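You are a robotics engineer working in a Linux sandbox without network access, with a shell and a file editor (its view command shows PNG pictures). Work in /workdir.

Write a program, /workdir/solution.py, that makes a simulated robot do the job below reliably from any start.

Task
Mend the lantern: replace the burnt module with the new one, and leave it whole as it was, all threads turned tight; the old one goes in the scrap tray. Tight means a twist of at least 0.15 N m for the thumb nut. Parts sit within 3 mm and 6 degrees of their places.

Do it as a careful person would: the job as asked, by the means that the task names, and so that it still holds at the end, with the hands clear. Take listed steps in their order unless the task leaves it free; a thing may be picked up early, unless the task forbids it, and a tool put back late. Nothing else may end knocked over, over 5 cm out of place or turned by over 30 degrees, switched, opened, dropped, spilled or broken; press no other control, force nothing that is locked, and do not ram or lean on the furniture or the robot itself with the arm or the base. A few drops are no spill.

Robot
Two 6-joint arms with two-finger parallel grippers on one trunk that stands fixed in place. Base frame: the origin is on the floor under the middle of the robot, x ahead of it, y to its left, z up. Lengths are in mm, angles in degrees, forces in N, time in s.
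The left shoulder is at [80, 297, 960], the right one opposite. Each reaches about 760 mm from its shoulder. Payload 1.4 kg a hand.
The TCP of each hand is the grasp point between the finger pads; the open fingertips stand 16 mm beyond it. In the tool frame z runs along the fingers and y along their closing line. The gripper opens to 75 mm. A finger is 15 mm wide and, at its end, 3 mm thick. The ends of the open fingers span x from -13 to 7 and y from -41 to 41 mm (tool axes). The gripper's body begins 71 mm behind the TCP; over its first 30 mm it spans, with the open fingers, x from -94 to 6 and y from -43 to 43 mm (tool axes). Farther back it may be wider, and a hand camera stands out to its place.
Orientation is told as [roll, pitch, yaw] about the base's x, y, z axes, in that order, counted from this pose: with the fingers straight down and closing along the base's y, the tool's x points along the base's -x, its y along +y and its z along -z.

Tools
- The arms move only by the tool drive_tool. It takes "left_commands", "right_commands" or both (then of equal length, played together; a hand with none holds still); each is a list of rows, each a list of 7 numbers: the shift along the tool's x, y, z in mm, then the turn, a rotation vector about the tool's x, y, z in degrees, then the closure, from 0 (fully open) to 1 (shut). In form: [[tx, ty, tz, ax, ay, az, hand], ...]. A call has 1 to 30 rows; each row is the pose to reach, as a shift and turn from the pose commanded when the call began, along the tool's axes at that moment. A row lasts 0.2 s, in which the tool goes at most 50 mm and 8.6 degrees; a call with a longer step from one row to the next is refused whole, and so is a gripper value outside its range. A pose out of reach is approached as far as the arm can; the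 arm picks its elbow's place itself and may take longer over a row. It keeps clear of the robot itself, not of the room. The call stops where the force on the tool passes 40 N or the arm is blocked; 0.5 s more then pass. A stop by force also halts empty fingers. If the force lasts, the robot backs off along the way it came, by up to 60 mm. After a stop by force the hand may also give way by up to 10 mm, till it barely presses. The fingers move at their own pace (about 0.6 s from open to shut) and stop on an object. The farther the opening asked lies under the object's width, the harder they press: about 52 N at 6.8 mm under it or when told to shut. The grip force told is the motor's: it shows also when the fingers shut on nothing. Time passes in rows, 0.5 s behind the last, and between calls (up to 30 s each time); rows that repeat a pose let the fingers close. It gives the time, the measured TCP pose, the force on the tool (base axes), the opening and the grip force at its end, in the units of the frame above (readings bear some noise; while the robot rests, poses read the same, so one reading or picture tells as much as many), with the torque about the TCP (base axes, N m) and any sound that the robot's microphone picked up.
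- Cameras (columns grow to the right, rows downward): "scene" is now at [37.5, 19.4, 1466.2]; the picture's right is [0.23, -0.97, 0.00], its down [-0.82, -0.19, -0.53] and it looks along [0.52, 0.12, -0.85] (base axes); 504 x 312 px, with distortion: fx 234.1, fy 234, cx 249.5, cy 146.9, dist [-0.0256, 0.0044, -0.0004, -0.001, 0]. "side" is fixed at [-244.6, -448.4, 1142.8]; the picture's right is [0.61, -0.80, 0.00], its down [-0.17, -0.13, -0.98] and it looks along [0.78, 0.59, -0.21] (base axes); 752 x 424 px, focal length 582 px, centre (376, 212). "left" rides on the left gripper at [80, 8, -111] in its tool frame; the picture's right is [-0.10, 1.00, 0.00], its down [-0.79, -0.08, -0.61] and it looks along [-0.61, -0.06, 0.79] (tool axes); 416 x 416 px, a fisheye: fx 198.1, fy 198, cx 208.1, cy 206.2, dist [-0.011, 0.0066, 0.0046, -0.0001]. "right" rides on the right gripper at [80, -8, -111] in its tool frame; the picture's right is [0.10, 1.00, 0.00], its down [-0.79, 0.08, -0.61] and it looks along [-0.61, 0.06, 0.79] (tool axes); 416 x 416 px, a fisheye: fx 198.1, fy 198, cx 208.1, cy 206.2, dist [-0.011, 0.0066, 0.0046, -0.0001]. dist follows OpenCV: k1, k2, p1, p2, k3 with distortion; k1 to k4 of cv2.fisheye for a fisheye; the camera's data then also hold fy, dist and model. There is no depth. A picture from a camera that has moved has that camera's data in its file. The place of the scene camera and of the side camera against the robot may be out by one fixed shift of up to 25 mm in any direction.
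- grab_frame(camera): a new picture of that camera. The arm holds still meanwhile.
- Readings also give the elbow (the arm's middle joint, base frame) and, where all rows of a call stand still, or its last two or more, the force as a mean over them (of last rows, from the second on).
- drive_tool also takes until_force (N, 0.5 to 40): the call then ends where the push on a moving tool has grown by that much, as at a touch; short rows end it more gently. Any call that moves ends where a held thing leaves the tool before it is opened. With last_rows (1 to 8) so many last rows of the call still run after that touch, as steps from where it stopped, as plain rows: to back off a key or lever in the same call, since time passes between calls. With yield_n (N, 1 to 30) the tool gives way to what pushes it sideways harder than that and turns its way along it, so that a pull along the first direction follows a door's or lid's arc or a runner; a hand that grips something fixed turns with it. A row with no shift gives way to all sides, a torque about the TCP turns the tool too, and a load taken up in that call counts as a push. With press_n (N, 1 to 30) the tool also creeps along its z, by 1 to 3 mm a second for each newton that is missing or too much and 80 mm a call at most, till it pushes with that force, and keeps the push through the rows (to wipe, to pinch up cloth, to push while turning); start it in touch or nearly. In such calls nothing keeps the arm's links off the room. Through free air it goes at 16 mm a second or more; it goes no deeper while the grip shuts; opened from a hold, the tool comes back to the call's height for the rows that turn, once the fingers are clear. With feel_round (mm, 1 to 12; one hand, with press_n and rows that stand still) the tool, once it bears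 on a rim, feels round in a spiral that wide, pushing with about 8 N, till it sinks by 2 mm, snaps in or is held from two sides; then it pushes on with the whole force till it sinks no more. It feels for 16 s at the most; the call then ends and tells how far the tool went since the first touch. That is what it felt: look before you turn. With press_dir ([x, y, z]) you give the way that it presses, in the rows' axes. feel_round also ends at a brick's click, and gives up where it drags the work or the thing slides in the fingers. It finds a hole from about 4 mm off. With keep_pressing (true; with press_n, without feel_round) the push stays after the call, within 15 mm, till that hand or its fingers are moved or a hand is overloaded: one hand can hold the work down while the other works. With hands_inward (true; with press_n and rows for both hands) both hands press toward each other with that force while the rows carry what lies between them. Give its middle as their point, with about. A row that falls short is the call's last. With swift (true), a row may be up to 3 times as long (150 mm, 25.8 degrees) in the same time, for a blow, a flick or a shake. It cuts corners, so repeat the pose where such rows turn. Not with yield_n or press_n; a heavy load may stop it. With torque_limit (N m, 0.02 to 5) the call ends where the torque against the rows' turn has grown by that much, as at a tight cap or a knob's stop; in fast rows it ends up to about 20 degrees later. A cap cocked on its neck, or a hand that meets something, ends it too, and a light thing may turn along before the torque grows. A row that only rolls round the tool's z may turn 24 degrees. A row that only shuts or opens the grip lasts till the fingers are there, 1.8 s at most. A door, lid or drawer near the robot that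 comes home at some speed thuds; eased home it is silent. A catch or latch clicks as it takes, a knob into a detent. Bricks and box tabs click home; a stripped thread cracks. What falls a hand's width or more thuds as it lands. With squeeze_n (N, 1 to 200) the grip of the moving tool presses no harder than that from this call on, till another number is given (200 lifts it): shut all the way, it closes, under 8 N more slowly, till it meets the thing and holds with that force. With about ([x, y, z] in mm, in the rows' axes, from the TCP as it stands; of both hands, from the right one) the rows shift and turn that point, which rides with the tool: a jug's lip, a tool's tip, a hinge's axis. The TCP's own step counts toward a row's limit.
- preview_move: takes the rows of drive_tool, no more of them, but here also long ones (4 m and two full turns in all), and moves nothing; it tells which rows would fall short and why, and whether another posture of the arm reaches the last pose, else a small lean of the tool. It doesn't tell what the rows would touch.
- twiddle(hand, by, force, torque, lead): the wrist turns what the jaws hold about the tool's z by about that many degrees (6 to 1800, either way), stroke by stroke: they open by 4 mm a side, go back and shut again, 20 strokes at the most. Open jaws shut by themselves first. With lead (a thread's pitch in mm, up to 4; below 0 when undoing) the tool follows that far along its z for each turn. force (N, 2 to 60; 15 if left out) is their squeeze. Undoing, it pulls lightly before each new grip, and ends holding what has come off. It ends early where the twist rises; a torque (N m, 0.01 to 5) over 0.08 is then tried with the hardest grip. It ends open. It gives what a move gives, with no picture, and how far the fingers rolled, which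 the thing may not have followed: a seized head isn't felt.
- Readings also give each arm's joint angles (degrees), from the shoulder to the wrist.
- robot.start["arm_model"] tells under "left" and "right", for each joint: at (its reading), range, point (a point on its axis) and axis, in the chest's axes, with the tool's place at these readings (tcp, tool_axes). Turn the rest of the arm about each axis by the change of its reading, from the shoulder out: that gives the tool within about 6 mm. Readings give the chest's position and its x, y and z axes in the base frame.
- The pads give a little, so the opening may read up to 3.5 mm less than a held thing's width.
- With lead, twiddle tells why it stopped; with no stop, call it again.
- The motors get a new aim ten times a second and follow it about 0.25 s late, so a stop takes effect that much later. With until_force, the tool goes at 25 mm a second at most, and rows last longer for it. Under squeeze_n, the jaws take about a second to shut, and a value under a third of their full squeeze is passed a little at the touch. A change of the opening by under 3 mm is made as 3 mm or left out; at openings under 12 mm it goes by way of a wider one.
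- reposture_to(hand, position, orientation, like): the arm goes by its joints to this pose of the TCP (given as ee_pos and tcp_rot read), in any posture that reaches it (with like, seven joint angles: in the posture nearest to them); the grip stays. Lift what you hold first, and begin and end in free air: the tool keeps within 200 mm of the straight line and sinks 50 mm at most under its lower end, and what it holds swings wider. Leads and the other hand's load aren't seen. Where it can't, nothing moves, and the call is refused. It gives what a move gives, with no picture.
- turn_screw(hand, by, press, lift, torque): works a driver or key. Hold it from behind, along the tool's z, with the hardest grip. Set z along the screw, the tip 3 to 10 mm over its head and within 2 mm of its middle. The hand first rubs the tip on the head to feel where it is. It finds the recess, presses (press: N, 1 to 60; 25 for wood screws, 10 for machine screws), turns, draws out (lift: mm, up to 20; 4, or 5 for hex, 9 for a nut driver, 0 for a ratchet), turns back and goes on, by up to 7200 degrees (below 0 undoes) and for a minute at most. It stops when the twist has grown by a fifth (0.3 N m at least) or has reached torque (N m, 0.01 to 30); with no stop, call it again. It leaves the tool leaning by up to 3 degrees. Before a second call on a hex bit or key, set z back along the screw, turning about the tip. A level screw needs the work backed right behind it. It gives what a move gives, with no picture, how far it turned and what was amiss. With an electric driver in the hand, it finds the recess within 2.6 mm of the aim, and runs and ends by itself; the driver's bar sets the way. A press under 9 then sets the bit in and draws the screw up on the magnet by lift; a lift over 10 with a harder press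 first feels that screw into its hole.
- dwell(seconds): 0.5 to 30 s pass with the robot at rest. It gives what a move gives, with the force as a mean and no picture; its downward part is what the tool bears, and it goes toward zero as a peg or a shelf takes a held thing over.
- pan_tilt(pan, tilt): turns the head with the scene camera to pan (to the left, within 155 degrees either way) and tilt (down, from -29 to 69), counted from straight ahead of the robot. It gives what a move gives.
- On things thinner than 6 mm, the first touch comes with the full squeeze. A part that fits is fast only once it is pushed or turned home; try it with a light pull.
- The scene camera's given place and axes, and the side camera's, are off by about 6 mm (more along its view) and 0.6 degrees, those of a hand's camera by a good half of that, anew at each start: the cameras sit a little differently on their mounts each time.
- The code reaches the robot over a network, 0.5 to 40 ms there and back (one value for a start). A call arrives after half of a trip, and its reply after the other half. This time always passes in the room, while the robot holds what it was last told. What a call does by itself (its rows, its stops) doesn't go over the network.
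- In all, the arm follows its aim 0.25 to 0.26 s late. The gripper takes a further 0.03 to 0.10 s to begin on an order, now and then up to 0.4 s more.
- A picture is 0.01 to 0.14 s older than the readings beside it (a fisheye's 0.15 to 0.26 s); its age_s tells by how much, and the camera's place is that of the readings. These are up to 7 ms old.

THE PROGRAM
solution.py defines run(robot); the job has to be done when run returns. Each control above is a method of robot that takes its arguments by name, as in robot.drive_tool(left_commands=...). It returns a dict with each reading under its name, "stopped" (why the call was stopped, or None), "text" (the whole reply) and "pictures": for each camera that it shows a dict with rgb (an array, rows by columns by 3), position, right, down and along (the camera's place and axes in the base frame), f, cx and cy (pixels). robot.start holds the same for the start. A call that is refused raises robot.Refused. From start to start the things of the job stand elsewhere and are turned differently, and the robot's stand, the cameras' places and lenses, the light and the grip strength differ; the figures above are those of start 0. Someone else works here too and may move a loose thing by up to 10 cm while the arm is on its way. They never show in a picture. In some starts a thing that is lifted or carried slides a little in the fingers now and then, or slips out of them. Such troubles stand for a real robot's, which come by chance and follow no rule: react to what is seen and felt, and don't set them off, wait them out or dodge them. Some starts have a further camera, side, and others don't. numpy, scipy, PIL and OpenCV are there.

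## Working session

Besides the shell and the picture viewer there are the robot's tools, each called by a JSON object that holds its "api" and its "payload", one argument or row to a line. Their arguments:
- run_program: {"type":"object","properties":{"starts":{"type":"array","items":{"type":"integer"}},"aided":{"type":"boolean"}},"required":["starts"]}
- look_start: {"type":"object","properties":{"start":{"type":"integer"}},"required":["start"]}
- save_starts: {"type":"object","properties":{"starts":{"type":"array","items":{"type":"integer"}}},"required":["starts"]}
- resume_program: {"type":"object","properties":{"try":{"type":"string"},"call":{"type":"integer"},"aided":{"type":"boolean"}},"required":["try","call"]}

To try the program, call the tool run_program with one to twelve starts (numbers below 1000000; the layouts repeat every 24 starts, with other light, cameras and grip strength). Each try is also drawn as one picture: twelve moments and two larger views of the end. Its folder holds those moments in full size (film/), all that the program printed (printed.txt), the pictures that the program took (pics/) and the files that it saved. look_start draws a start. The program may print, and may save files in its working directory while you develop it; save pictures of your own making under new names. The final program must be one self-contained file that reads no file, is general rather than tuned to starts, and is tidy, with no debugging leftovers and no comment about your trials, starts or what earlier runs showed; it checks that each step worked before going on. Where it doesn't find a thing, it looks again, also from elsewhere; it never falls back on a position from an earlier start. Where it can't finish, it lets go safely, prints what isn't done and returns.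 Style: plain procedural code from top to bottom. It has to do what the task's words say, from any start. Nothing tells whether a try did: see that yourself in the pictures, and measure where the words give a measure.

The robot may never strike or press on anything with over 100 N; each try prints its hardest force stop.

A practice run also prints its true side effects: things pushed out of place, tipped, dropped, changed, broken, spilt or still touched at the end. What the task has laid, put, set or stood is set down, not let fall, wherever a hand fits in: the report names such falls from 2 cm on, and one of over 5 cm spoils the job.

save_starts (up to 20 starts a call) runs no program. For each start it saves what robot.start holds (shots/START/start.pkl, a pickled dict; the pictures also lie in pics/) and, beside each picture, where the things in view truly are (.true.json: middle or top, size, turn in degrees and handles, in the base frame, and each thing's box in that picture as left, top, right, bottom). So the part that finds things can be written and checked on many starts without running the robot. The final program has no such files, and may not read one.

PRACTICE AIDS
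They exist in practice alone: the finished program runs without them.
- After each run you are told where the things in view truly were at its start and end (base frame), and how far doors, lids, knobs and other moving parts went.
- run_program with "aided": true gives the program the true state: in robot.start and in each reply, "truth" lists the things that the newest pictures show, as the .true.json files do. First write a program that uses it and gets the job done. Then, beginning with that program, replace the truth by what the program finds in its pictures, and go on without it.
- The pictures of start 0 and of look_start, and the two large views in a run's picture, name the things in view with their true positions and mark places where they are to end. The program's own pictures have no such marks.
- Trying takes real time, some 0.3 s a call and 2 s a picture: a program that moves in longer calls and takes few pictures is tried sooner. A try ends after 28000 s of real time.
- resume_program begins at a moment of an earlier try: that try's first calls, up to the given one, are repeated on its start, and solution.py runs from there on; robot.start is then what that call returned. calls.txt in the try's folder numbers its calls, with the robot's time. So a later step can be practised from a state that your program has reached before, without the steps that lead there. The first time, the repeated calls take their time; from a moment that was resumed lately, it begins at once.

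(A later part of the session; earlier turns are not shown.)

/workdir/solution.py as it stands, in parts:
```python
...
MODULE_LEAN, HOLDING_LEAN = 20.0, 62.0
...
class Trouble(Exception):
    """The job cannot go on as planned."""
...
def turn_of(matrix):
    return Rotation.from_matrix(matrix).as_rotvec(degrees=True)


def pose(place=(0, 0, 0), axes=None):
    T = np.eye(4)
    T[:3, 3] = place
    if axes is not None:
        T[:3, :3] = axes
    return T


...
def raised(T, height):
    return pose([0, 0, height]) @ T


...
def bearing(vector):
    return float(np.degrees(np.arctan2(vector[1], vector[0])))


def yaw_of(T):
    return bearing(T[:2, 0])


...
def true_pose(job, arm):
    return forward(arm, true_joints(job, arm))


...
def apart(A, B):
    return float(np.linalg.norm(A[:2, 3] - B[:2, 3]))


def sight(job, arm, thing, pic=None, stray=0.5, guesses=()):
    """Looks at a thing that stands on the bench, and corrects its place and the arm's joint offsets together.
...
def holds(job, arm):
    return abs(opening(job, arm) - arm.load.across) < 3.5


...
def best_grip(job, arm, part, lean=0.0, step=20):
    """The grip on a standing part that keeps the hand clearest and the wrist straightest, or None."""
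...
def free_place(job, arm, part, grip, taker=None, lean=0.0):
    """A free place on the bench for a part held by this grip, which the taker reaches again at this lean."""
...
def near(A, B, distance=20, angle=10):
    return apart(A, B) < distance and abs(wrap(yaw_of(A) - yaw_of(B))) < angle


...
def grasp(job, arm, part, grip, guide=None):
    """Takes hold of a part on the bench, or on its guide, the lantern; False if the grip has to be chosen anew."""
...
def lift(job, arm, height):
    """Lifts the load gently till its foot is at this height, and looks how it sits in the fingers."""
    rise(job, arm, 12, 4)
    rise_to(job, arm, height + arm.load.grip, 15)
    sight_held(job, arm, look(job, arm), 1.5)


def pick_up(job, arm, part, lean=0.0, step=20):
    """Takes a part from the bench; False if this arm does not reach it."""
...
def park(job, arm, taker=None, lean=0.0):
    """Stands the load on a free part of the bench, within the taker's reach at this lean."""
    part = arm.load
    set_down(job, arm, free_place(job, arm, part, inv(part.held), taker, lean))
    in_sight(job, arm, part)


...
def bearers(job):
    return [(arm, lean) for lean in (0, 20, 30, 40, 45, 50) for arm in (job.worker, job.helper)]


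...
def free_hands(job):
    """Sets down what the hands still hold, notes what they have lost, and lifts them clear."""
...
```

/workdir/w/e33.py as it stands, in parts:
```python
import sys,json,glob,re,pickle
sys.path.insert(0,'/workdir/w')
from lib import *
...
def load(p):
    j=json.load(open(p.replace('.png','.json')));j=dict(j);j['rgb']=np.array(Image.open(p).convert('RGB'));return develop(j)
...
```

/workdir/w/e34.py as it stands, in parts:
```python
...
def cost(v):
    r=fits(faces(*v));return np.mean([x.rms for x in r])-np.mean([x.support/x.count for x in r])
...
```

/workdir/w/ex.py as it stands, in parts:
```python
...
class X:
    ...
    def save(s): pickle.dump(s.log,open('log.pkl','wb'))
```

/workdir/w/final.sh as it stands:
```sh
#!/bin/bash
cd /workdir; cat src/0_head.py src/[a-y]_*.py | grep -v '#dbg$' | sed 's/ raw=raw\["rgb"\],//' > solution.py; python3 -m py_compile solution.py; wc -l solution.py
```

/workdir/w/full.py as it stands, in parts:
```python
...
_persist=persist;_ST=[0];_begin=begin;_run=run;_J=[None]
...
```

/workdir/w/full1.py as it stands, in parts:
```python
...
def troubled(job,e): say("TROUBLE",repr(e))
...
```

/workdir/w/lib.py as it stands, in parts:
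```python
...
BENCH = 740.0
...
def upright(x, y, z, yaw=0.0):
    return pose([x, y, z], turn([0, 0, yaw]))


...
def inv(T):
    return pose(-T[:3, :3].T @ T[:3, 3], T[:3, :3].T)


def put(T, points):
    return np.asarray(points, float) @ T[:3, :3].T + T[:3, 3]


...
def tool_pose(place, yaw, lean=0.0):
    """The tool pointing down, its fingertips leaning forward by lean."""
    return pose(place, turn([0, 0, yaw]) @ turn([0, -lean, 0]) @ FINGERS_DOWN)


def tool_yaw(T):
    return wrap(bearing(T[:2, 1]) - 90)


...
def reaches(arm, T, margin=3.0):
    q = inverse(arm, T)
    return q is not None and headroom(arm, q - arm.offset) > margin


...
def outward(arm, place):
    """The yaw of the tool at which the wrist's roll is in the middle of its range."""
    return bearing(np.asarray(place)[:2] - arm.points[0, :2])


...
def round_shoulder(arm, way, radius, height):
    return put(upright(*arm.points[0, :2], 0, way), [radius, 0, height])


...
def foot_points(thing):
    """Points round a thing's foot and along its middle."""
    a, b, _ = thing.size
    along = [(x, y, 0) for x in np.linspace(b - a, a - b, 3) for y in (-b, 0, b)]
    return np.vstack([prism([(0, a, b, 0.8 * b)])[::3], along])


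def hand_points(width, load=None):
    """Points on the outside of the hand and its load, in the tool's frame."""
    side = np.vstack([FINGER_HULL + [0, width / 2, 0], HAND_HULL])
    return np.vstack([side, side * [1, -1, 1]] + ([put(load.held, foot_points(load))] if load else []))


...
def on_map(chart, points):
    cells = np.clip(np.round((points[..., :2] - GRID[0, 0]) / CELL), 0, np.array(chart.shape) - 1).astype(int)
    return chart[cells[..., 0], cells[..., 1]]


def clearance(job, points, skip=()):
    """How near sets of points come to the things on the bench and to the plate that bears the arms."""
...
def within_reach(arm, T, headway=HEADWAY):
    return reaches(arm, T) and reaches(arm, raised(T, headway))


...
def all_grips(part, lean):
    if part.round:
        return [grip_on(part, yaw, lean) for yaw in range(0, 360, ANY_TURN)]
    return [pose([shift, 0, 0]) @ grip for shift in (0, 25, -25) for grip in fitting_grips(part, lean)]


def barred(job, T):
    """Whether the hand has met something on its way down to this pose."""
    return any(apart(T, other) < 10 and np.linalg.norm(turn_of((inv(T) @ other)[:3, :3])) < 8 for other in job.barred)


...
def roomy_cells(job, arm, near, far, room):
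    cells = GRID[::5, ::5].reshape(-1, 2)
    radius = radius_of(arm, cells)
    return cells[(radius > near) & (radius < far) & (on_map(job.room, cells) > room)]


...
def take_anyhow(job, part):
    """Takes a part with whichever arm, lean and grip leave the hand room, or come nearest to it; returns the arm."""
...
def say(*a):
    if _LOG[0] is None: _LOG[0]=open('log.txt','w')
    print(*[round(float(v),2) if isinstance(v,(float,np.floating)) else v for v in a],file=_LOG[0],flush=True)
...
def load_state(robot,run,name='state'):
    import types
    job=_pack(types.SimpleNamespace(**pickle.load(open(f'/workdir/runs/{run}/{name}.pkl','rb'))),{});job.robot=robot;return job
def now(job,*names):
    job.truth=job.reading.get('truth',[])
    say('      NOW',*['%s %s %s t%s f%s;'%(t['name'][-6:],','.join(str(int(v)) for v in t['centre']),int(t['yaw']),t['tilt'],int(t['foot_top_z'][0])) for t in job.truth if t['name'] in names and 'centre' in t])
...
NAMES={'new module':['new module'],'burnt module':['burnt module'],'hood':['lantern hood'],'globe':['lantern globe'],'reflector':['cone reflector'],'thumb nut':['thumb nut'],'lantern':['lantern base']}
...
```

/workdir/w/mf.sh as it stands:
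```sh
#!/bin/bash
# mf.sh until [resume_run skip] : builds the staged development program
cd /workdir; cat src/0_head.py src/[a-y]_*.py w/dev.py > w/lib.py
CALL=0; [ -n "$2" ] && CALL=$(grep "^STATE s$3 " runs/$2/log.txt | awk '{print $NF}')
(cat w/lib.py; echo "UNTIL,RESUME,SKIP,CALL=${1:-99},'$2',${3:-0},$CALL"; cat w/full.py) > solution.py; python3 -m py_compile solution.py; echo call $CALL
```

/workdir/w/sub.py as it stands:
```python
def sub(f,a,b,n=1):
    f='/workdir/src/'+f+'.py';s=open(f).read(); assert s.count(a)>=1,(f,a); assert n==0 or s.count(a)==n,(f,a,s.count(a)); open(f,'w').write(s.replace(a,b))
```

```bash
cd /workdir; sed -n '/^TEST new module -30/,/^TEST refl/p' runs/062_start263/log.txt | sed 's/dq \[[^]]*\]//; s/F \[[^]]*\] \[[^]]*\]//' | cut -c1-140 | head -24; cat > w/e36.py <<'EOF'
import sys
sys.path.insert(0,'/workdir/w')
from lib import *
import lib
lib.say=lambda *a:None
job=load_state(None,'060_start263','s8')
d=pickle.load(open('runs/062_start263/k/251.pkl','rb'))
for i,t in enumerate(job.things): t.pose,t.held,t.fitted=d['things'][t.name+str(i)]
arm=job.worker;part=job.reflector;grip=inv(part.held);arm.load=part
for lean in (-20,-30,30):
  print(lean,[ (r,[int(reaches(arm,tool_pose(round_shoulder(arm,10,r,BENCH+h),10,lean))) for h in (18,78,98)]) for r in range(240,520,40)])
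hand=put(grip,hand_points(part.wide));cells=roomy_cells(job,arm,235,640,part.size[1]+15)
for roll in (0,35,-35,70,-70):
    places=[upright(*cell,BENCH,outward(arm,cell)+roll-tool_yaw(grip)) for cell in cells]
    feet,hands=(np.array([put(T,points) for T in places]) for points in (foot_points(part),hand))
    gap,clear,room=clearance(job,feet,[part]),clearance(job,hands,[part]),on_map(job.room,feet).min(1)
    ok=np.minimum(np.minimum(gap,clear),room)>12
    print(roll,len(cells),ok.sum(),sum(within_reach(arm,T@grip,80) for T,o in zip(places,ok) if o),sum(within_reach(arm,T@grip,50) for T,o in zip(places,ok) if o))
EOF
python3 w/e36.py
```

```text
TEST new module -30 None
  GRIP new module right -4 (array([ 0.,  0., 34.]), -100, 30)
  . 217 t 400.6 3 r [ 299.3 -295.9  831.2] -67.7  o 36.0 0.0 
  SEE 218 new module rms 0.15 sup 39 / 69  dW [-0.96  1.07 -0.18] -> [ 298.  -295.6] 31.9
  GRIP new module right -4 (array([ 0.,  0., 34.]), -80, 30)
  . 219 t 401.8 3 r [ 298.4 -296.1  831.1] -58.8  o 36.0 0.0 
  SEE 220 new module rms 0.1 sup 40 / 69  dW [-0.12  0.1   0.04] -> [ 297.8 -295.6] 21.4
  GRIP new module right -4 (array([ 0.,  0., 34.]), -40, 30)
  . 221 t 404.5 10 r [ 297.9 -294.6  831. ] 5.6  o 36.0 0.1 
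  SEE 222 new module rms 0.13 sup 39 / 69  dW [ 0.91 -0.2  -0.03] -> [ 298.6 -295.1] 45.8
  GRIP new module right -4 (array([ 0.,  0., 34.]), -100, 30)
  . 223 t 407.7 13 r [ 297.  -294.7  830.5] -73.8  o 36.0 0.0 
  SEE 224 new module rms 0.1 sup 43 / 69  dW [-0.69 -0.36 -0.1 ] -> [ 298.1 -295.7] 26.3
  . 225 t 409.7 7 r [ 296.8 -295.9  803.2] -74.3  o 36.0 0.1 
  SEE 226 new module rms 0.1 sup 46 / 76  dW [-0.01  0.29 -0.06] -> [ 298.  -295.4] 25.7
  . 227 t 412.0 8 r [ 297.1 -295.9  775.2] -78.2  o 36.0 0.1 
  SEE 228 new module rms 0.25 sup 40 / 88  dW [ 0.44 -0.61  0.25] -> [ 298.6 -295.8] 21.9
  . 229 t 413.4 3 r [ 296.6 -296.7  774.9] -78.4  o 13.1 31.1 
  . 230 t 414.9 5 r [ 297.  -296.6  786.8] -78.3  o 13.1 31.2 
  . 231 t 415.9 2 r [ 297.3 -296.6  794.6] -78.2  o 13.1 31.2 
  HELD 232 new module rms 0.2 sup 38 / 87 dx [ 0.35 -0.2   0.72  0.03 -1.42  0.03] at [-17.5  -0.2  30.8] tilt 31.3
  . 233 t 418.1 3 r [ 300.9 -300.6  789.2] -70.0  o 13.0 31.1 
  . 234 t 419.7 5 r [ 299.2 -300.2  775.3] -69.9  o 13.0 30.6 
  . 235 t 421.0 3 r [ 298.8 -300.1  774.1] -69.9  o 36.0 0.1 
-20 [(240, [1, 1, 1]), (280, [1, 1, 1]), (320, [1, 1, 1]), (360, [1, 1, 1]), (400, [1, 0, 0]), (440, [0, 0, 0]), (480, [0, 0, 0])]
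-30 [(240, [1, 1, 1]), (280, [1, 1, 1]), (320, [1, 1, 0]), (360, [0, 0, 0]), (400, [0, 0, 0]), (440, [0, 0, 0]), (480, [0, 0, 0])]
30 [(240, [1, 1, 1]), (280, [1, 1, 1]), (320, [1, 1, 1]), (360, [1, 1, 1]), (400, [1, 1, 1]), (440, [1, 1, 1]), (480, [1, 1, 1])]
0 487 142 0 0
35 487 155 0 0
-35 487 137 0 0
70 487 167 0 0
-70 487 140 9 12
```

```bash
cd /workdir/w; cat > ed.py <<'EOF'
from sub import sub
sub('e_plan','''def free_place(job, arm, part, grip, taker=None, lean=0.0):
    """A free place on the bench for a part held by this grip, where the taker gets hold of it again at this lean."""
    taker, hand, options = taker or arm, put(grip, hand_points(part.wide)), []
''','''def free_place(job, arm, part, grip, taker, lean):
    """A free place for a part held by this grip, where the taker gets hold of it again at this lean; or None."""
    hand, options = put(grip, hand_points(part.wide)), []
''')
sub('e_plan','''        options += [(cost[i], T) for i, T in enumerate(places) if min(gap[i], clear[i], room[i]) > 12]
    for _, T in sorted(options, key=lambda option: option[0])[:300]:
''','''        least = np.min([gap, clear, room], 0)
        options += [((least[i] < 12, cost[i]), T) for i, T in enumerate(places) if least[i] > 5]
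    for _, T in sorted(options, key=lambda option: option[0]):
''')
sub('e_plan','''    raise Trouble(f"there is no free place for the {part.name}")
''','''    return None
''')
sub('f_handle','''    """Stands the load on a free part of the bench, within the taker's reach at this lean."""
    part = arm.load
    set_down(job, arm, free_place(job, arm, part, inv(part.held), taker, lean))
''','''    """Stands the load on a free part of the bench, within the taker's reach at this lean, or else where it stood."""
    part = arm.load
    place = free_place(job, arm, part, inv(part.held), taker or arm, lean)
    if place is None and part.pose is None:
        raise Trouble(f"there is no free place for the {part.name}")
    set_down(job, arm, part.pose if place is None else place)
''')
sub('f_handle','''def take_anyhow(job, part):
    """Takes a part with whichever arm, lean and grip leave the hand room, or come nearest to it; returns the arm."""
    for room in (4, -4, -12, -30, -np.inf):
        for arm, lean in bearers(job):
            if pick_up(job, arm, part, all_grips(part, lean), room):
                return arm
''','''def stand_handy(job, part, lean):
    """Moves a part to where the worker can take it at this lean, with whichever grip leaves a hand the most room."""
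    for room in (4, -4, -12, -30, -np.inf):
        for arm, slant in bearers(job):
            grips = all_grips(part, slant)
            grip = best_grip(job, arm, part, part.pose, grips, room)
            if (grip is not None and free_place(job, arm, part, grip, job.worker, lean) is not None
                    and pick_up(job, arm, part, grips, room)):
                return park(job, arm, job.worker, lean)
''')
sub('f_handle','''        park(job, take_anyhow(job, part), job.worker, lean)
''','''        stand_handy(job, part, lean)
''')
sub('h_main','''        if part:
            place = true_pose(job, arm) @ part.held
            part.pose, part.seen_by = upright(*place[:2, 3], BENCH, yaw_of(place)), None
        if part and not holds(job, arm):
            part.lost = True
        elif part is job.lantern:
            set_down(job, arm, part.pose)
''','''        if part and not holds(job, arm):
            part.pose, part.seen_by, part.lost = place_below(job, arm), None, True
        elif part is job.lantern:
            set_down(job, arm, place_below(job, arm))
''')
sub('f_handle','''def set_down(job, arm, T):
''','''def place_below(job, arm, level=BENCH):
    """The pose that the load would have if it stood upright on this level, straight under the hand."""
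    place = true_pose(job, arm) @ arm.load.held
    return upright(*place[:2, 3], level, yaw_of(place))


def set_down(job, arm, T):
''')
sub('f_handle','''    place = true_pose(job, arm) @ part.held
    part.pose, part.seen_by = upright(*place[:2, 3], T[2, 3], yaw_of(place)), None
''','''    part.pose, part.seen_by = place_below(job, arm, T[2, 3]), None
''')
sub('d_see','''    offsets = np.radians(np.arange(-54, 55, 3.0))
    angles = offsets + np.radians(bearing(inv(T)[:3, 3]))
''','''    offsets, camera = np.radians(np.arange(-54, 55, 3.0)), inv(T)[:3, 3]
    if np.linalg.norm(camera[:2]) < 0.28 * camera[2]:
        return 0.0
    angles = offsets + np.radians(bearing(camera))
''')
sub('d_see','''its pin holes lie under the gaps in its strips."""''','''its pin holes lie under the gaps in its strips.

    The strips do not show from straight above.
    """''')
EOF
python3 ed.py; cd ..; w/final.sh; python3 w/lint.py; w/mf.sh 9 060_start263 8; cat > w/t_grips.py <<'EOF'
def mend(job):
    arm=job.worker
    for part,lean,sel in ((job.module,-30,None),(job.reflector,-30,None),(job.reflector,40,None),(job.globe,30,None),(job.globe,-30,None),(job.nuts[0],30,None),(job.nuts[1],-30,None),(job.nuts[1],-20,None),(job.hood,0,slice(2,4)),(job.hood,-20,slice(4,6)),(job.hood,30,slice(2,4))):
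        grips=all_grips(part,lean)[sel or slice(None)]
        say('TEST',part.name,lean,sel)
        try:
            if pick_up(job,arm,part,grips,-4):
                park(job,arm,arm,MODULE_LEAN if part is job.module else 0)
                say('   est',part.pose[:2,3],yaw_of(part.pose));now(job,*NAMES[part.name])
        except Trouble as e:
            troubled(job,e);free_hands(job)
EOF
cat w/t_grips.py >> solution.py
```

```text
1753 solution.py
unused ['run'] dups []
undefined ['np', 'Rotation', 'cv2', 'chain', 'misses', 'fit_from', 'trouble']
attrs []
long []
dbg []
call 201
```

{"api": "resume_program", "payload": {
  "try": "060_start263",
  "call": 201,
  "aided": true
}}

```text
start 263: the program ran to its end; ended at 755 s after 250 calls; force stops 0; side effects: none; picture: runs/063_start263/film.png
truly, at the start (base frame, mm): lantern base middle [363.0, -35.0, 804.0], turned -84.0 degrees; new module middle [298.0, -318.0, 760.0], turned -138.0 degrees; cone reflector middle [363.0, -35.0, 811.0], turned -84.0 degrees; lantern globe middle [363.0, -35.0, 818.0], turned -84.0 degrees; lantern hood middle [363.0, -35.0, 860.0], turned -84.0 degrees; thumb nut middle [358.0, 12.0, 863.0], turned -84.0 degrees; thumb nut middle [368.0, -82.0, 863.0], turned -84.0 degrees; burnt module middle [363.0, -35.0, 812.0], turned -84.0 degrees; scrap tray top [404.0, -262.0, 744.0], turned 90.0 degrees; scrap tray middle [404.0, -262.0, 753.0], turned 90.0 degrees; leaflet middle [642.0, -392.0, 873.0], turned -135.0 degrees
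truly, at the end (base frame, mm): lantern base middle [356.0, -71.0, 804.0], turned -52.0 degrees; new module middle [297.0, -281.0, 760.0], turned -165.0 degrees; cone reflector middle [315.0, -363.0, 748.0], turned -9.0 degrees; lantern globe middle [298.0, -204.0, 772.0], turned 168.0 degrees; lantern hood middle [319.0, -481.0, 756.0], turned 144.0 degrees; thumb nut middle [480.0, -143.0, 747.0], turned 162.0 degrees; thumb nut middle [259.0, -149.0, 747.0], turned 104.0 degrees; burnt module middle [394.0, -263.0, 764.0], turned 0.0 degrees; scrap tray top [394.0, -263.0, 744.0], turned 84.0 degrees; scrap tray middle [394.0, -263.0, 753.0], turned 84.0 degrees
Not done: the new module is not in its place; the reflector is not in its place; the globe is not in its place; the hood is not in its place; the thumb nut is not in its place; the thumb nut is not in its place; the lantern is not back where it stood.
```

```bash
cd /workdir; cp w/final_v2.py solution.py; d=$(ls -d runs/063*); grep "^TEST\|GRIP\|TROUBLE\|CRASH\|HELD\|NOW\|   est" $d/log.txt | sed 's/rms.*sup/sup/; s/dx \[[^]]*\]//' | cut -c1-110 | tr '\n' ' ' | sed 's/TEST/\nTEST/g; s/  */ /g'
```

```text
TEST new module -30 None GRIP new module right -4 (array([ 0., 0., 34.]), -80, 30) HELD 211 new module sup 40 / 87 at [-18. 0.1 29. ] tilt 32.6 est [ 298. -279.59] 14.46 NOW module 297,-281,760 -165 t0 f740; 
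TEST reflector -30 None GRIP reflector right -4 (array([ 3., 5., 16.]), 60, 30) HELD 228 reflector sup 29 / 77 at [-4.6 0.1 18.8] tilt 30.2 TROUBLE Trouble('the arm was stopped on its way') [('park', 1251), ('set_down', 1235), ('travel', 857)] NOW n base 356,-71,804 -52 t0 f740; module 297,-281,760 -165 t0 f740; lector 395,-403,782 108 t2 f772; 
TEST reflector 40 None GRIP reflector right -4 (array([ 6., -5., 15.]), 140, 40) HELD 247 reflector sup 17 / 56 at [ 5.2 -0.1 17.2] tilt 40.1 est [ 320.92 -360.67] 171.75 NOW lector 315,-363,748 -9 t0 f740; 
TEST globe 30 None GRIP globe right -4 (array([ 0., 0., 54.]), 60, 30) TROUBLE Trouble('the arm was stopped on its way') [('pick_up', 1220), ('grasp', 1197), ('travel', 857)] NOW n base 356,-71,804 -52 t0 f740; module 297,-281,760 -165 t0 f740; lector 315,-363,748 -9 t0 f740; g 
TEST globe -30 None GRIP globe right -4 (array([ 0., 0., 54.]), 0, 30) GRIP globe right -4 (array([ 0., 0., 54.]), 0, 30) GRIP globe right -4 (array([ 0., 0., 54.]), 0, 30) GRIP globe right -4 (array([ 0., 0., 54.]), 0, 30) GRIP globe right -4 (array([ 0., 0., 54.]), 0, 30) GRIP globe right -4 (array([ 0., 0., 54.]), 0, 30) TROUBLE Trouble('the globe could not be picked up') [('pick_up', 1223)] NOW n base 356,-71,804 -52 t0 f740; module 297,-281,760 -165 t0 f740; lector 315,-363,748 -9 t0 f740; g 
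TEST thumb nut 30 None GRIP thumb nut right -4 (array([-5., -4., 18.]), 40, 30) GRIP thumb nut right -4 (array([-5., -4., 18.]), 40, 30) GRIP thumb nut right -4 (array([-5., -4., 18.]), 40, 30) GRIP thumb nut right -4 (array([-5., -4., 18.]), 40, 30) GRIP thumb nut right -4 (array([-5., -4., 18.]), 40, 30) GRIP thumb nut right -4 (array([-5., -4., 18.]), 40, 30) TROUBLE Trouble('the thumb nut could not be picked up') [('pick_up', 1223)] NOW n base 356,-71,804 -52 t0 f740; module 297,-281,760 -165 t0 f740; lector 315,-363,748 -9 t0 f740; g 
TEST thumb nut -30 None GRIP thumb nut right -4 (array([ 3., -5., 18.]), -60, 30) HELD 380 thumb nut sup 22 / 42 at [-5. -0.1 19.4] tilt 30.1 est [217.35 -99.8 ] 146.52 NOW mb nut 220,-105,747 160 t0 f740; mb nut 259,-149,747 104 t0 f740; 
TEST thumb nut -20 None GRIP thumb nut right -4 (array([ 2., -4., 19.]), -60, 20) HELD 398 thumb nut sup 14 / 43 at [-3.2 0.2 18.2] tilt 20.9 est [ 480.86 -138.31] 150.87 NOW mb nut 480,-143,747 162 t0 f740; mb nut 259,-149,747 104 t0 f740; 
TEST hood 0 slice(2, 4, None) GRIP hood right -4 (array([25., 0., 22.]), 0, 0) HELD 413 hood sup 143 / 175 at [25. -0.1 22.2] tilt 0.4 est [ 517.62 -221.26] 80.58 NOW n hood 518,-223,756 -100 t0 f740; 
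TEST hood -20 slice(4, 6, None) GRIP hood right -4 (array([-21., 0., 21.]), 0, 20) HELD 428 hood sup 64 / 153 at [-27.5 0.1 14. ] tilt 19.5 est [ 337.08 -478.2 ] -68.22 NOW n hood 339,-481,756 112 t0 f740; 
TEST hood 30 slice(2, 4, None) GRIP hood right -4 (array([19., 0., 20.]), 0, 30) HELD 443 hood sup 124 / 161 at [25.5 0.4 7.3] tilt 29.2 est [ 319.21 -481.31] -35.52 NOW n hood 319,-481,756 144 t0 f740; 
```

```bash
cd /workdir; L=runs/063_start263/log.txt; f() { sed 's/dq \[[^]]*\]//; s/\] \[[^]]*\] o/] o/' | cut -c1-${1:-230}; }; sed -n '/^TEST reflector -30/,/^TROUBLE/p' $L | tail -4 | f 330; sed -n '/^TEST globe 30/,/^TROUBLE/p' $L | f 330; sed -n '/^TEST globe -30/,/^TROUBLE/p' $L | head -13 | f 150; sed -n '/^TEST thumb nut 30/,/^TROUBLE/p' $L | head -20 | f 150
```

```text
DRAWN IN [-15.49   9.16  -0.  ] [ 395.78 -498.54  799.6 ]
DRAWN IN [-5.07  3.21 -0.  ] [ 386.65 -507.28  799.6 ]
  . 229 t 423.4 30 r [ 400.4 -403.5  791.9] -11.5 F [2.2, -0.1, -0.5] o 44.8 31.1 ['the right forearm leant on something, up to 14 N', 'stops so far: 1', 'stopped in row 18 (right hand): the arm was blocked; the commanded pose is now the measured one']
TROUBLE Trouble('the arm was stopped on its way') [('park', 1251), ('set_down', 1235), ('travel', 857)]
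TEST globe 30 None
  GRIP globe right -4 (array([ 0.,  0., 54.]), 60, 30)
  . 253 t 461.5 15 r [ 312.4 -330.5  809.6] -31.7 F [2.7, 0.0, -1.1] o 74.5 0.0 ["right hand out of reach, approached as far as the arm can: row 4 (row 4: the arm would meet the robot's body; short by 9.0 mm and 5.0 degrees)", 'stops so far: 1']
  . 254 t 462.2 0 r [ 312.4 -331.   809.6] -31.8 F [0.5, 0.7, -0.1] o 74.5 0.1 ['stops so far: 1']
TROUBLE Trouble('the arm was stopped on its way') [('pick_up', 1220), ('grasp', 1197), ('travel', 857)]
TEST globe -30 None
  GRIP globe right -4 (array([ 0.,  0., 54.]), 0, 30)
  . 257 t 468.1 11 r [ 299.8 -200.8  854.8] -12.6 F [-2.7, -1.2, -0.1] o 74.5 0.0 ['stops so far: 1']
  SEE 258 globe rms 0.22 sup 11 / 126  dW [ 0.19 -1.72  0.01] -> [ 298.  -200.1] -12.4
  SEARCH globe [(0.24, array([ 298., -201.]), 0.08)]
  SEE 258 globe rms 0.22 sup 11 / 126  dW [0.07 0.79 0.11] -> [ 298.  -200.6] -12.3
  . 259 t 471.3 12 r [ 210.6 -484.9 1020.8] -50.0 F [0.2, 1.2, -1.1] o 74.5 0.1 ['stops so far: 1']
  SEARCH globe [(0.49, array([860., 300.]), 0.11), (0.34, array([ 292., -207.]), 0.07), (0.31, array([ 298., -326.]), 0.08)]
  . 262 t 477.0 19 l [681.4 296.6 877. ] -0.3 F [-6.7, 0.2, -0.1] o 75.1 0.1 ['stops so far: 1']
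  SEARCH globe [(0.33, array([880., 342.]), 0.1), (0.25, array([784., 302.]), 0.09)]
  SEE 263 globe rms 1.09 sup 4 / 48  dW [16.02 -4.71 -8.13] -> [896.1 337.1] -8.1
  SEE 263 globe rms 0.74 sup 5 / 74  dW [ 5.3  -2.8  -1.09] -> [789.  299.3] -1.1
  . 264 t 481.6 19 l [ 214.7  483.5 1022.3] 49.3 F [1.4, 0.9, 0.7] o 75.1 0.1 ['stops so far: 1']
TEST thumb nut 30 None
  GRIP thumb nut right -4 (array([-5., -4., 18.]), 40, 30)
  . 319 t 586.3 17 r [ 262.3 -148.3  802.6] 133.2 F [-2.1, 0.3, 0.5] o 44.5 0.2 ['stops so far: 1']
  SEE 320 thumb nut rms 0.35 sup 22 / 36  dW [-3.94  3.03  0.65] -> [ 256.2 -147.2] 93.9
  . 321 t 588.4 7 r [ 260.3 -152.   775. ] 132.9 F [1.2, 0.6, 1.7] o 44.5 0.0 ['stops so far: 1']
  SEE 322 thumb nut rms 0.26 sup 26 / 39  dW [ 0.65 -0.32 -0.05] -> [ 256.4 -146.5] 93.2
  . 323 t 590.4 7 r [ 260.3 -151.2  756.5] 133.3 F [0.5, 0.8, 3.8] o 44.5 0.0 ['stops so far: 1']
  SEE 324 thumb nut rms 0.36 sup 6 / 40  dW [-0.1   0.   -0.25] -> [ 256.4 -146.6] 93.0
  . 325 t 591.6 3 r [ 260.3 -151.2  756.5] 133.3 F [0.0, 0.0, 2.2] o 44.5 0.1 ['stops so far: 1']
  . 326 t 592.8 3 r [ 260.  -151.3  781.5] 133.3 F [-1.2, 0.6, -1.7] o 44.5 0.0 ['stops so far: 1']
  GRIP thumb nut right -4 (array([-5., -4., 18.]), 40, 30)
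  . 327 t 593.7 2 r [ 261.5 -150.8  804.1] 133.2 F [0.1, 0.3, -1.4] o 44.5 0.0 ['stops so far: 1']
  SEE 328 thumb nut rms 0.32 sup 24 / 36  dW [-0.54  0.63  0.37] -> [ 255.8 -147.1] 93.6
  . 329 t 595.7 7 r [ 258.8 -152.7  777.4] 133.1 F [0.1, 0.1, 1.1] o 44.5 0.1 ['stops so far: 1']
  SEE 330 thumb nut rms 0.27 sup 27 / 39  dW [ 0.12 -0.53 -0.18] -> [ 256.4 -146.9] 93.0
  . 331 t 597.8 7 r [ 260.9 -150.2  759. ] 133.5 F [-1.1, 1.3, 1.4] o 44.5 0.0 ['stops so far: 1']
  SEE 332 thumb nut rms 0.35 sup 4 / 40  dW [ 0.08 -0.22 -0.02] -> [ 256.6 -146.9] 93.2
  . 333 t 599.0 3 r [ 260.9 -150.2  759. ] 133.5 F [-0.2, 0.0, 0.7] o 44.5 0.1 ['stops so far: 1']
  . 334 t 600.1 3 r [ 260.8 -150.4  783.1] 133.6 F [-0.8, 0.8, -1.2] o 44.5 0.1 ['stops so far: 1']
  GRIP thumb nut right -4 (array([-5., -4., 18.]), 40, 30)
```

```bash
cd /workdir; python3 - <<'EOF'
import pickle,glob,numpy as np
from PIL import Image
last=None
for p in sorted(glob.glob('runs/063_start263/k/*.pkl')):
    d=pickle.load(open(p,'rb'))
    for t in d['truth']:
        if t['name']=='scrap tray' and 'centre' in t and t['centre'][:2]!=last: last=t['centre'][:2];print(p[-7:-4],last,end='; ')
ims=[pickle.load(open('runs/063_start263/k/%d.pkl'%n,'rb'))['raw']['rgb'][90:300,100:320] for n in (322,324,247)]
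Image.fromarray(np.hstack(ims)).resize((1100,350),Image.BICUBIC).save('w/a.png')
EOF
```

```text
203 [404.0, -262.0]; 235 [394.0, -263.0]; 
```

View /workdir/w/a.png

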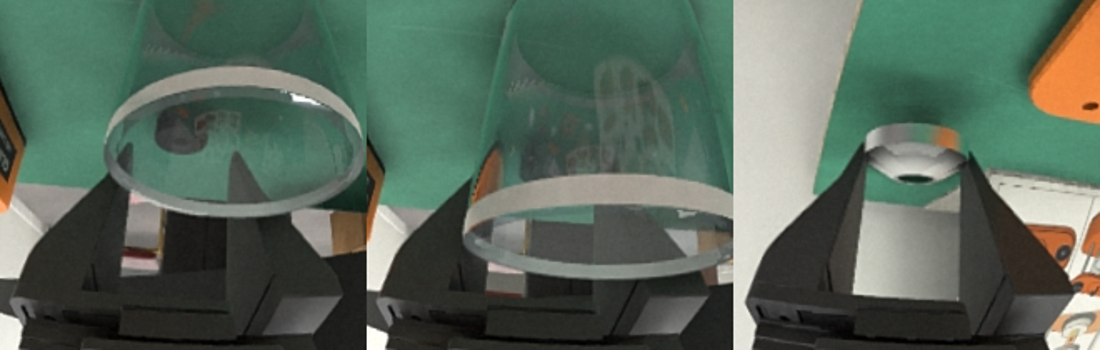

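```bash
cd /workdir/w; cat > ed.py <<'EOF'
from sub import sub
sub('f_handle','(0, 20, 30, -20, -30, 40, 45, 50)','(0, 20, 30, 40, 45, 50)')
sub('f_handle','''            if (true_pose(job, arm) - raised(guide.pose @ grip, height))[2, 3] > 8:
                job.barred.append(guide.pose @ grip)
                return False
            if not sight(job, arm, guide) or not near(before, guide.pose):
                return False
''','''            blocked = (true_pose(job, arm) - raised(guide.pose @ grip, height))[2, 3] > 8
            if blocked or not sight(job, arm, guide) or not near(before, guide.pose):
                return False
''')
sub('f_handle','''False if this arm reaches none of these grips with this much room for the hand."""
    for _ in range(6):
''','''False if this arm gets it with none of these grips that leave this much room."""
    for _ in range(6):
        if len(job.tried) > 30:
            raise Trouble(f"the {part.name} could not be picked up")
''')
sub('f_handle','''        if grip is None:
            return False
        if grasp(job, arm, part, grip):
            lift(job, arm, 20)
            return True
    raise Trouble(f"the {part.name} could not be picked up")
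''','''        if grip is None:
            break
        job.tried.append(part.pose @ grip)
        if grasp(job, arm, part, grip):
            job.tried.clear()
            lift(job, arm, 20)
            return True
    return False
''')
sub('e_plan','''def barred(job, T):
    """Whether the hand has met something on its way down to this pose."""
    return any(apart(T, other) < 10 and np.linalg.norm(turn_of((inv(T) @ other)[:3, :3])) < 8 for other in job.barred)
''','''def failures_at(job, T):
    """How often a grip at this pose of the tool has come to nothing."""
    return sum(apart(T, other) < 10 and np.linalg.norm(turn_of((inv(T) @ other)[:3, :3])) < 8 for other in job.tried)
''')
sub('e_plan','''    tools = [T @ grip for grip in grips]
    gaps = np.minimum(clearance(job, np.array([put(tool, hand_points(part.wide)) for tool in tools]), [part]),
''','''    tools, hand = [T @ grip for grip in grips], np.vstack([hand_points(part.wide), SIGHT_LINE])
    gaps = np.minimum(clearance(job, np.array([put(tool, hand) for tool in tools]), [part]),
''')
sub('e_plan','not barred(job, tools[i])','failures_at(job, tools[i]) < 2')
sub('h_main','barred=[]','tried=[]')
sub('0_head','''+ [(100, 22, -130)], float)
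''','''+ [(100, 22, -130)], float)
SIGHT_LINE = np.array([(24, 0, -33), (44, 0, -61)], float)
''')
sub('0_head','# The gripper, in the tool\'s frame: its outline as its own camera sees it, and points on its outside.','# The gripper, in the tool\'s frame: its outline in its own camera, points on its outside, and that camera\'s way of view.')
sub('d_see','''    offsets, camera = np.radians(np.arange(-54, 55, 3.0)), inv(T)[:3, 3]
    if np.linalg.norm(camera[:2]) < 0.28 * camera[2]:
        return 0.0
    angles = offsets + np.radians(bearing(camera))
''','''    offsets = np.radians(np.arange(-54, 55, 3.0))
    angles = offsets + np.radians(bearing(inv(T)[:3, 3]))
''')
sub('d_see','''its pin holes lie under the gaps in its strips.

    The strips do not show from straight above.
    """''','''its pin holes lie under the gaps in its strips."""''')
EOF
python3 ed.py; cd ..; sed -i "s/ and that camera's way of view\./ and the camera's line of sight./" src/0_head.py; w/final.sh; python3 w/lint.py; w/mf.sh 9 060_start263 8; cat > w/t_grips.py <<'EOF'
_b2=begin
def begin(robot):
    job=_b2(robot);job.tried=[];return job
def mend(job):
    arm=job.worker
    for part,lean,sel in ((job.reflector,30,None),(job.nuts[0],30,None),(job.nuts[1],20,None),(job.globe,30,None),(job.globe,20,None),(job.module,0,None),(job.nuts[0],40,None)):
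        grips=all_grips(part,lean)[sel or slice(None)]
        say('TEST',part.name,lean,sel)
        try:
            if pick_up(job,arm,part,grips,-4):
                park(job,arm,arm,MODULE_LEAN if part is job.module else 0)
                say('   est',part.pose[:2,3],yaw_of(part.pose));now(job,*NAMES[part.name])
        except Trouble as e:
            troubled(job,e);free_hands(job)
    for part in (job.module, job.reflector, job.globe, job.hood):
        say('TEST refit',part.name);_persist(job,refit,part)
EOF
cat w/t_grips.py >> solution.py
```

```text
1751 solution.py
unused ['run'] dups []
undefined ['np', 'Rotation', 'cv2', 'chain', 'misses', 'fit_from', 'trouble']
attrs []
long [(35, 121)]
dbg []
call 201
```

{"api": "resume_program", "payload": {
  "try": "060_start263",
  "call": 201,
  "aided": true
}}

```text
start 263: the program ran to its end; ended at 629 s after 188 calls; force stops 0; side effects: none; picture: runs/064_start263/film.png
truly, at the start (base frame, mm): lantern base middle [363.0, -35.0, 804.0], turned -84.0 degrees; new module middle [298.0, -318.0, 760.0], turned -138.0 degrees; cone reflector middle [363.0, -35.0, 811.0], turned -84.0 degrees; lantern globe middle [363.0, -35.0, 818.0], turned -84.0 degrees; lantern hood middle [363.0, -35.0, 860.0], turned -84.0 degrees; thumb nut middle [358.0, 12.0, 863.0], turned -84.0 degrees; thumb nut middle [368.0, -82.0, 863.0], turned -84.0 degrees; burnt module middle [363.0, -35.0, 812.0], turned -84.0 degrees; scrap tray top [404.0, -262.0, 744.0], turned 90.0 degrees; scrap tray middle [404.0, -262.0, 753.0], turned 90.0 degrees; leaflet middle [642.0, -392.0, 873.0], turned -135.0 degrees
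truly, at the end (base frame, mm): lantern base middle [356.0, -71.0, 804.0], turned -52.0 degrees; new module middle [356.0, -72.0, 812.0], turned -51.0 degrees; cone reflector middle [356.0, -72.0, 811.0], turned -53.0 degrees; lantern globe middle [356.0, -72.0, 818.0], turned -53.0 degrees; lantern hood middle [356.0, -72.0, 860.0], turned -51.0 degrees; thumb nut middle [458.0, -142.0, 747.0], turned 30.0 degrees; thumb nut middle [259.0, -149.0, 747.0], turned 104.0 degrees; burnt module middle [403.0, -262.0, 764.0], turned 6.0 degrees; scrap tray top [404.0, -262.0, 744.0], turned 90.0 degrees; scrap tray middle [404.0, -262.0, 753.0], turned 90.0 degrees
Not done: the thumb nut is not in its place; the thumb nut is not in its place; the lantern is not back where it stood.
```

```bash
cd /workdir; cp w/final_v2.py solution.py; d=$(ls -d runs/064*); grep "^TEST\|GRIP\|TROUBLE\|CRASH\|   est\|leant\|short by" $d/log.txt | sed 's/(array([^)]*), /(/' | cut -c1-120 | tr '\n' ' ' | sed 's/TEST/\nTEST/g; s/  */ /g'
```

```text
TEST reflector 30 None GRIP reflector right -4 (-60, 30) GRIP reflector right -4 (-60, 30) GRIP reflector right -4 (0, 30) est [233.35 -88.9 ] 85.33 
TEST thumb nut 30 None GRIP thumb nut right -4 None 
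TEST thumb nut 20 None GRIP thumb nut right -4 (40, 20) est [ 459.17 -141.96] 16.41 
TEST globe 30 None GRIP globe right -4 (60, 30) est [ 277.77 -203.01] 34.8 
TEST globe 20 None GRIP globe right -4 (40, 20) est [ 294.1 -197.42] -87.29 
TEST new module 0 None GRIP new module right -4 (-40, 0) est [456.53 -19.8 ] 148.02 
TEST thumb nut 40 None GRIP thumb nut right -4 None 
TEST refit new module GRIP new module right 0.0 (-180, 20) 
TEST refit reflector GRIP reflector right 0.0 (0, 0) 
TEST refit globe GRIP globe right 0.0 (0, 0) 
TEST refit hood GRIP hood right 0.0 (0, 0) 
```

```bash
cd /workdir; sed -n '/^TEST reflector 30/,/^TEST thumb/p' runs/064_start263/log.txt | sed 's/dq \[[^]]*\]//; s/\] \[[^]]*\] o/] o/' | cut -c1-120 | head -9; sed -i "s/^# The gripper, in the tool's frame: .*/# The gripper, in the tool's frame: its outline in its own camera, points on its outside, and its line of sight./" src/0_head.py; w/final.sh; python3 w/lint.py; cp solution.py w/final_v4.py; rm -rf w/src_v4; cp -r src w/src_v4; sync
```

```text
TEST reflector 30 None
  GRIP reflector right -4 (array([-3.,  5., 16.]), -60, 30)
  . 202 t 383.2 5 r [ 510.4 -216.6  806.6] -15.5 F [-4.8, -2.7, 0.1] o 61.9 0.1 
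  SEE 203 reflector rms 0.22 sup 47 / 54  dW [ 1.45 -1.7   0.07] -> [ 522.1 -218.4] 44.7
  . 204 t 385.5 8 r [ 516.2 -217.6  779.1] -15.5 F [0.0, 0.2, 1.6] o 61.9 0.0 
  SEE 205 reflector rms 0.25 sup 38 / 59  dW [-0.42  0.69  0.12] -> [ 521.3 -218.2] 44.7
  . 206 t 387.5 7 r [ 516.4 -216.3  757.6] -15.2 F [-0.8, 1.1, 3.3] o 61.9 0.1 
  SEE 207 reflector rms 0.37 sup 21 / 60  dW [-0.18  0.21  0.78] -> [ 521.  -218.2] 45.4
  . 208 t 388.7 3 r [ 516.4 -216.4  757.6] -15.1 F [0.4, 1.0, 2.9] o 61.9 0.1 
1751 solution.py
unused ['run'] dups []
undefined ['np', 'Rotation', 'cv2', 'chain', 'misses', 'fit_from', 'trouble']
attrs []
long []
dbg []
```

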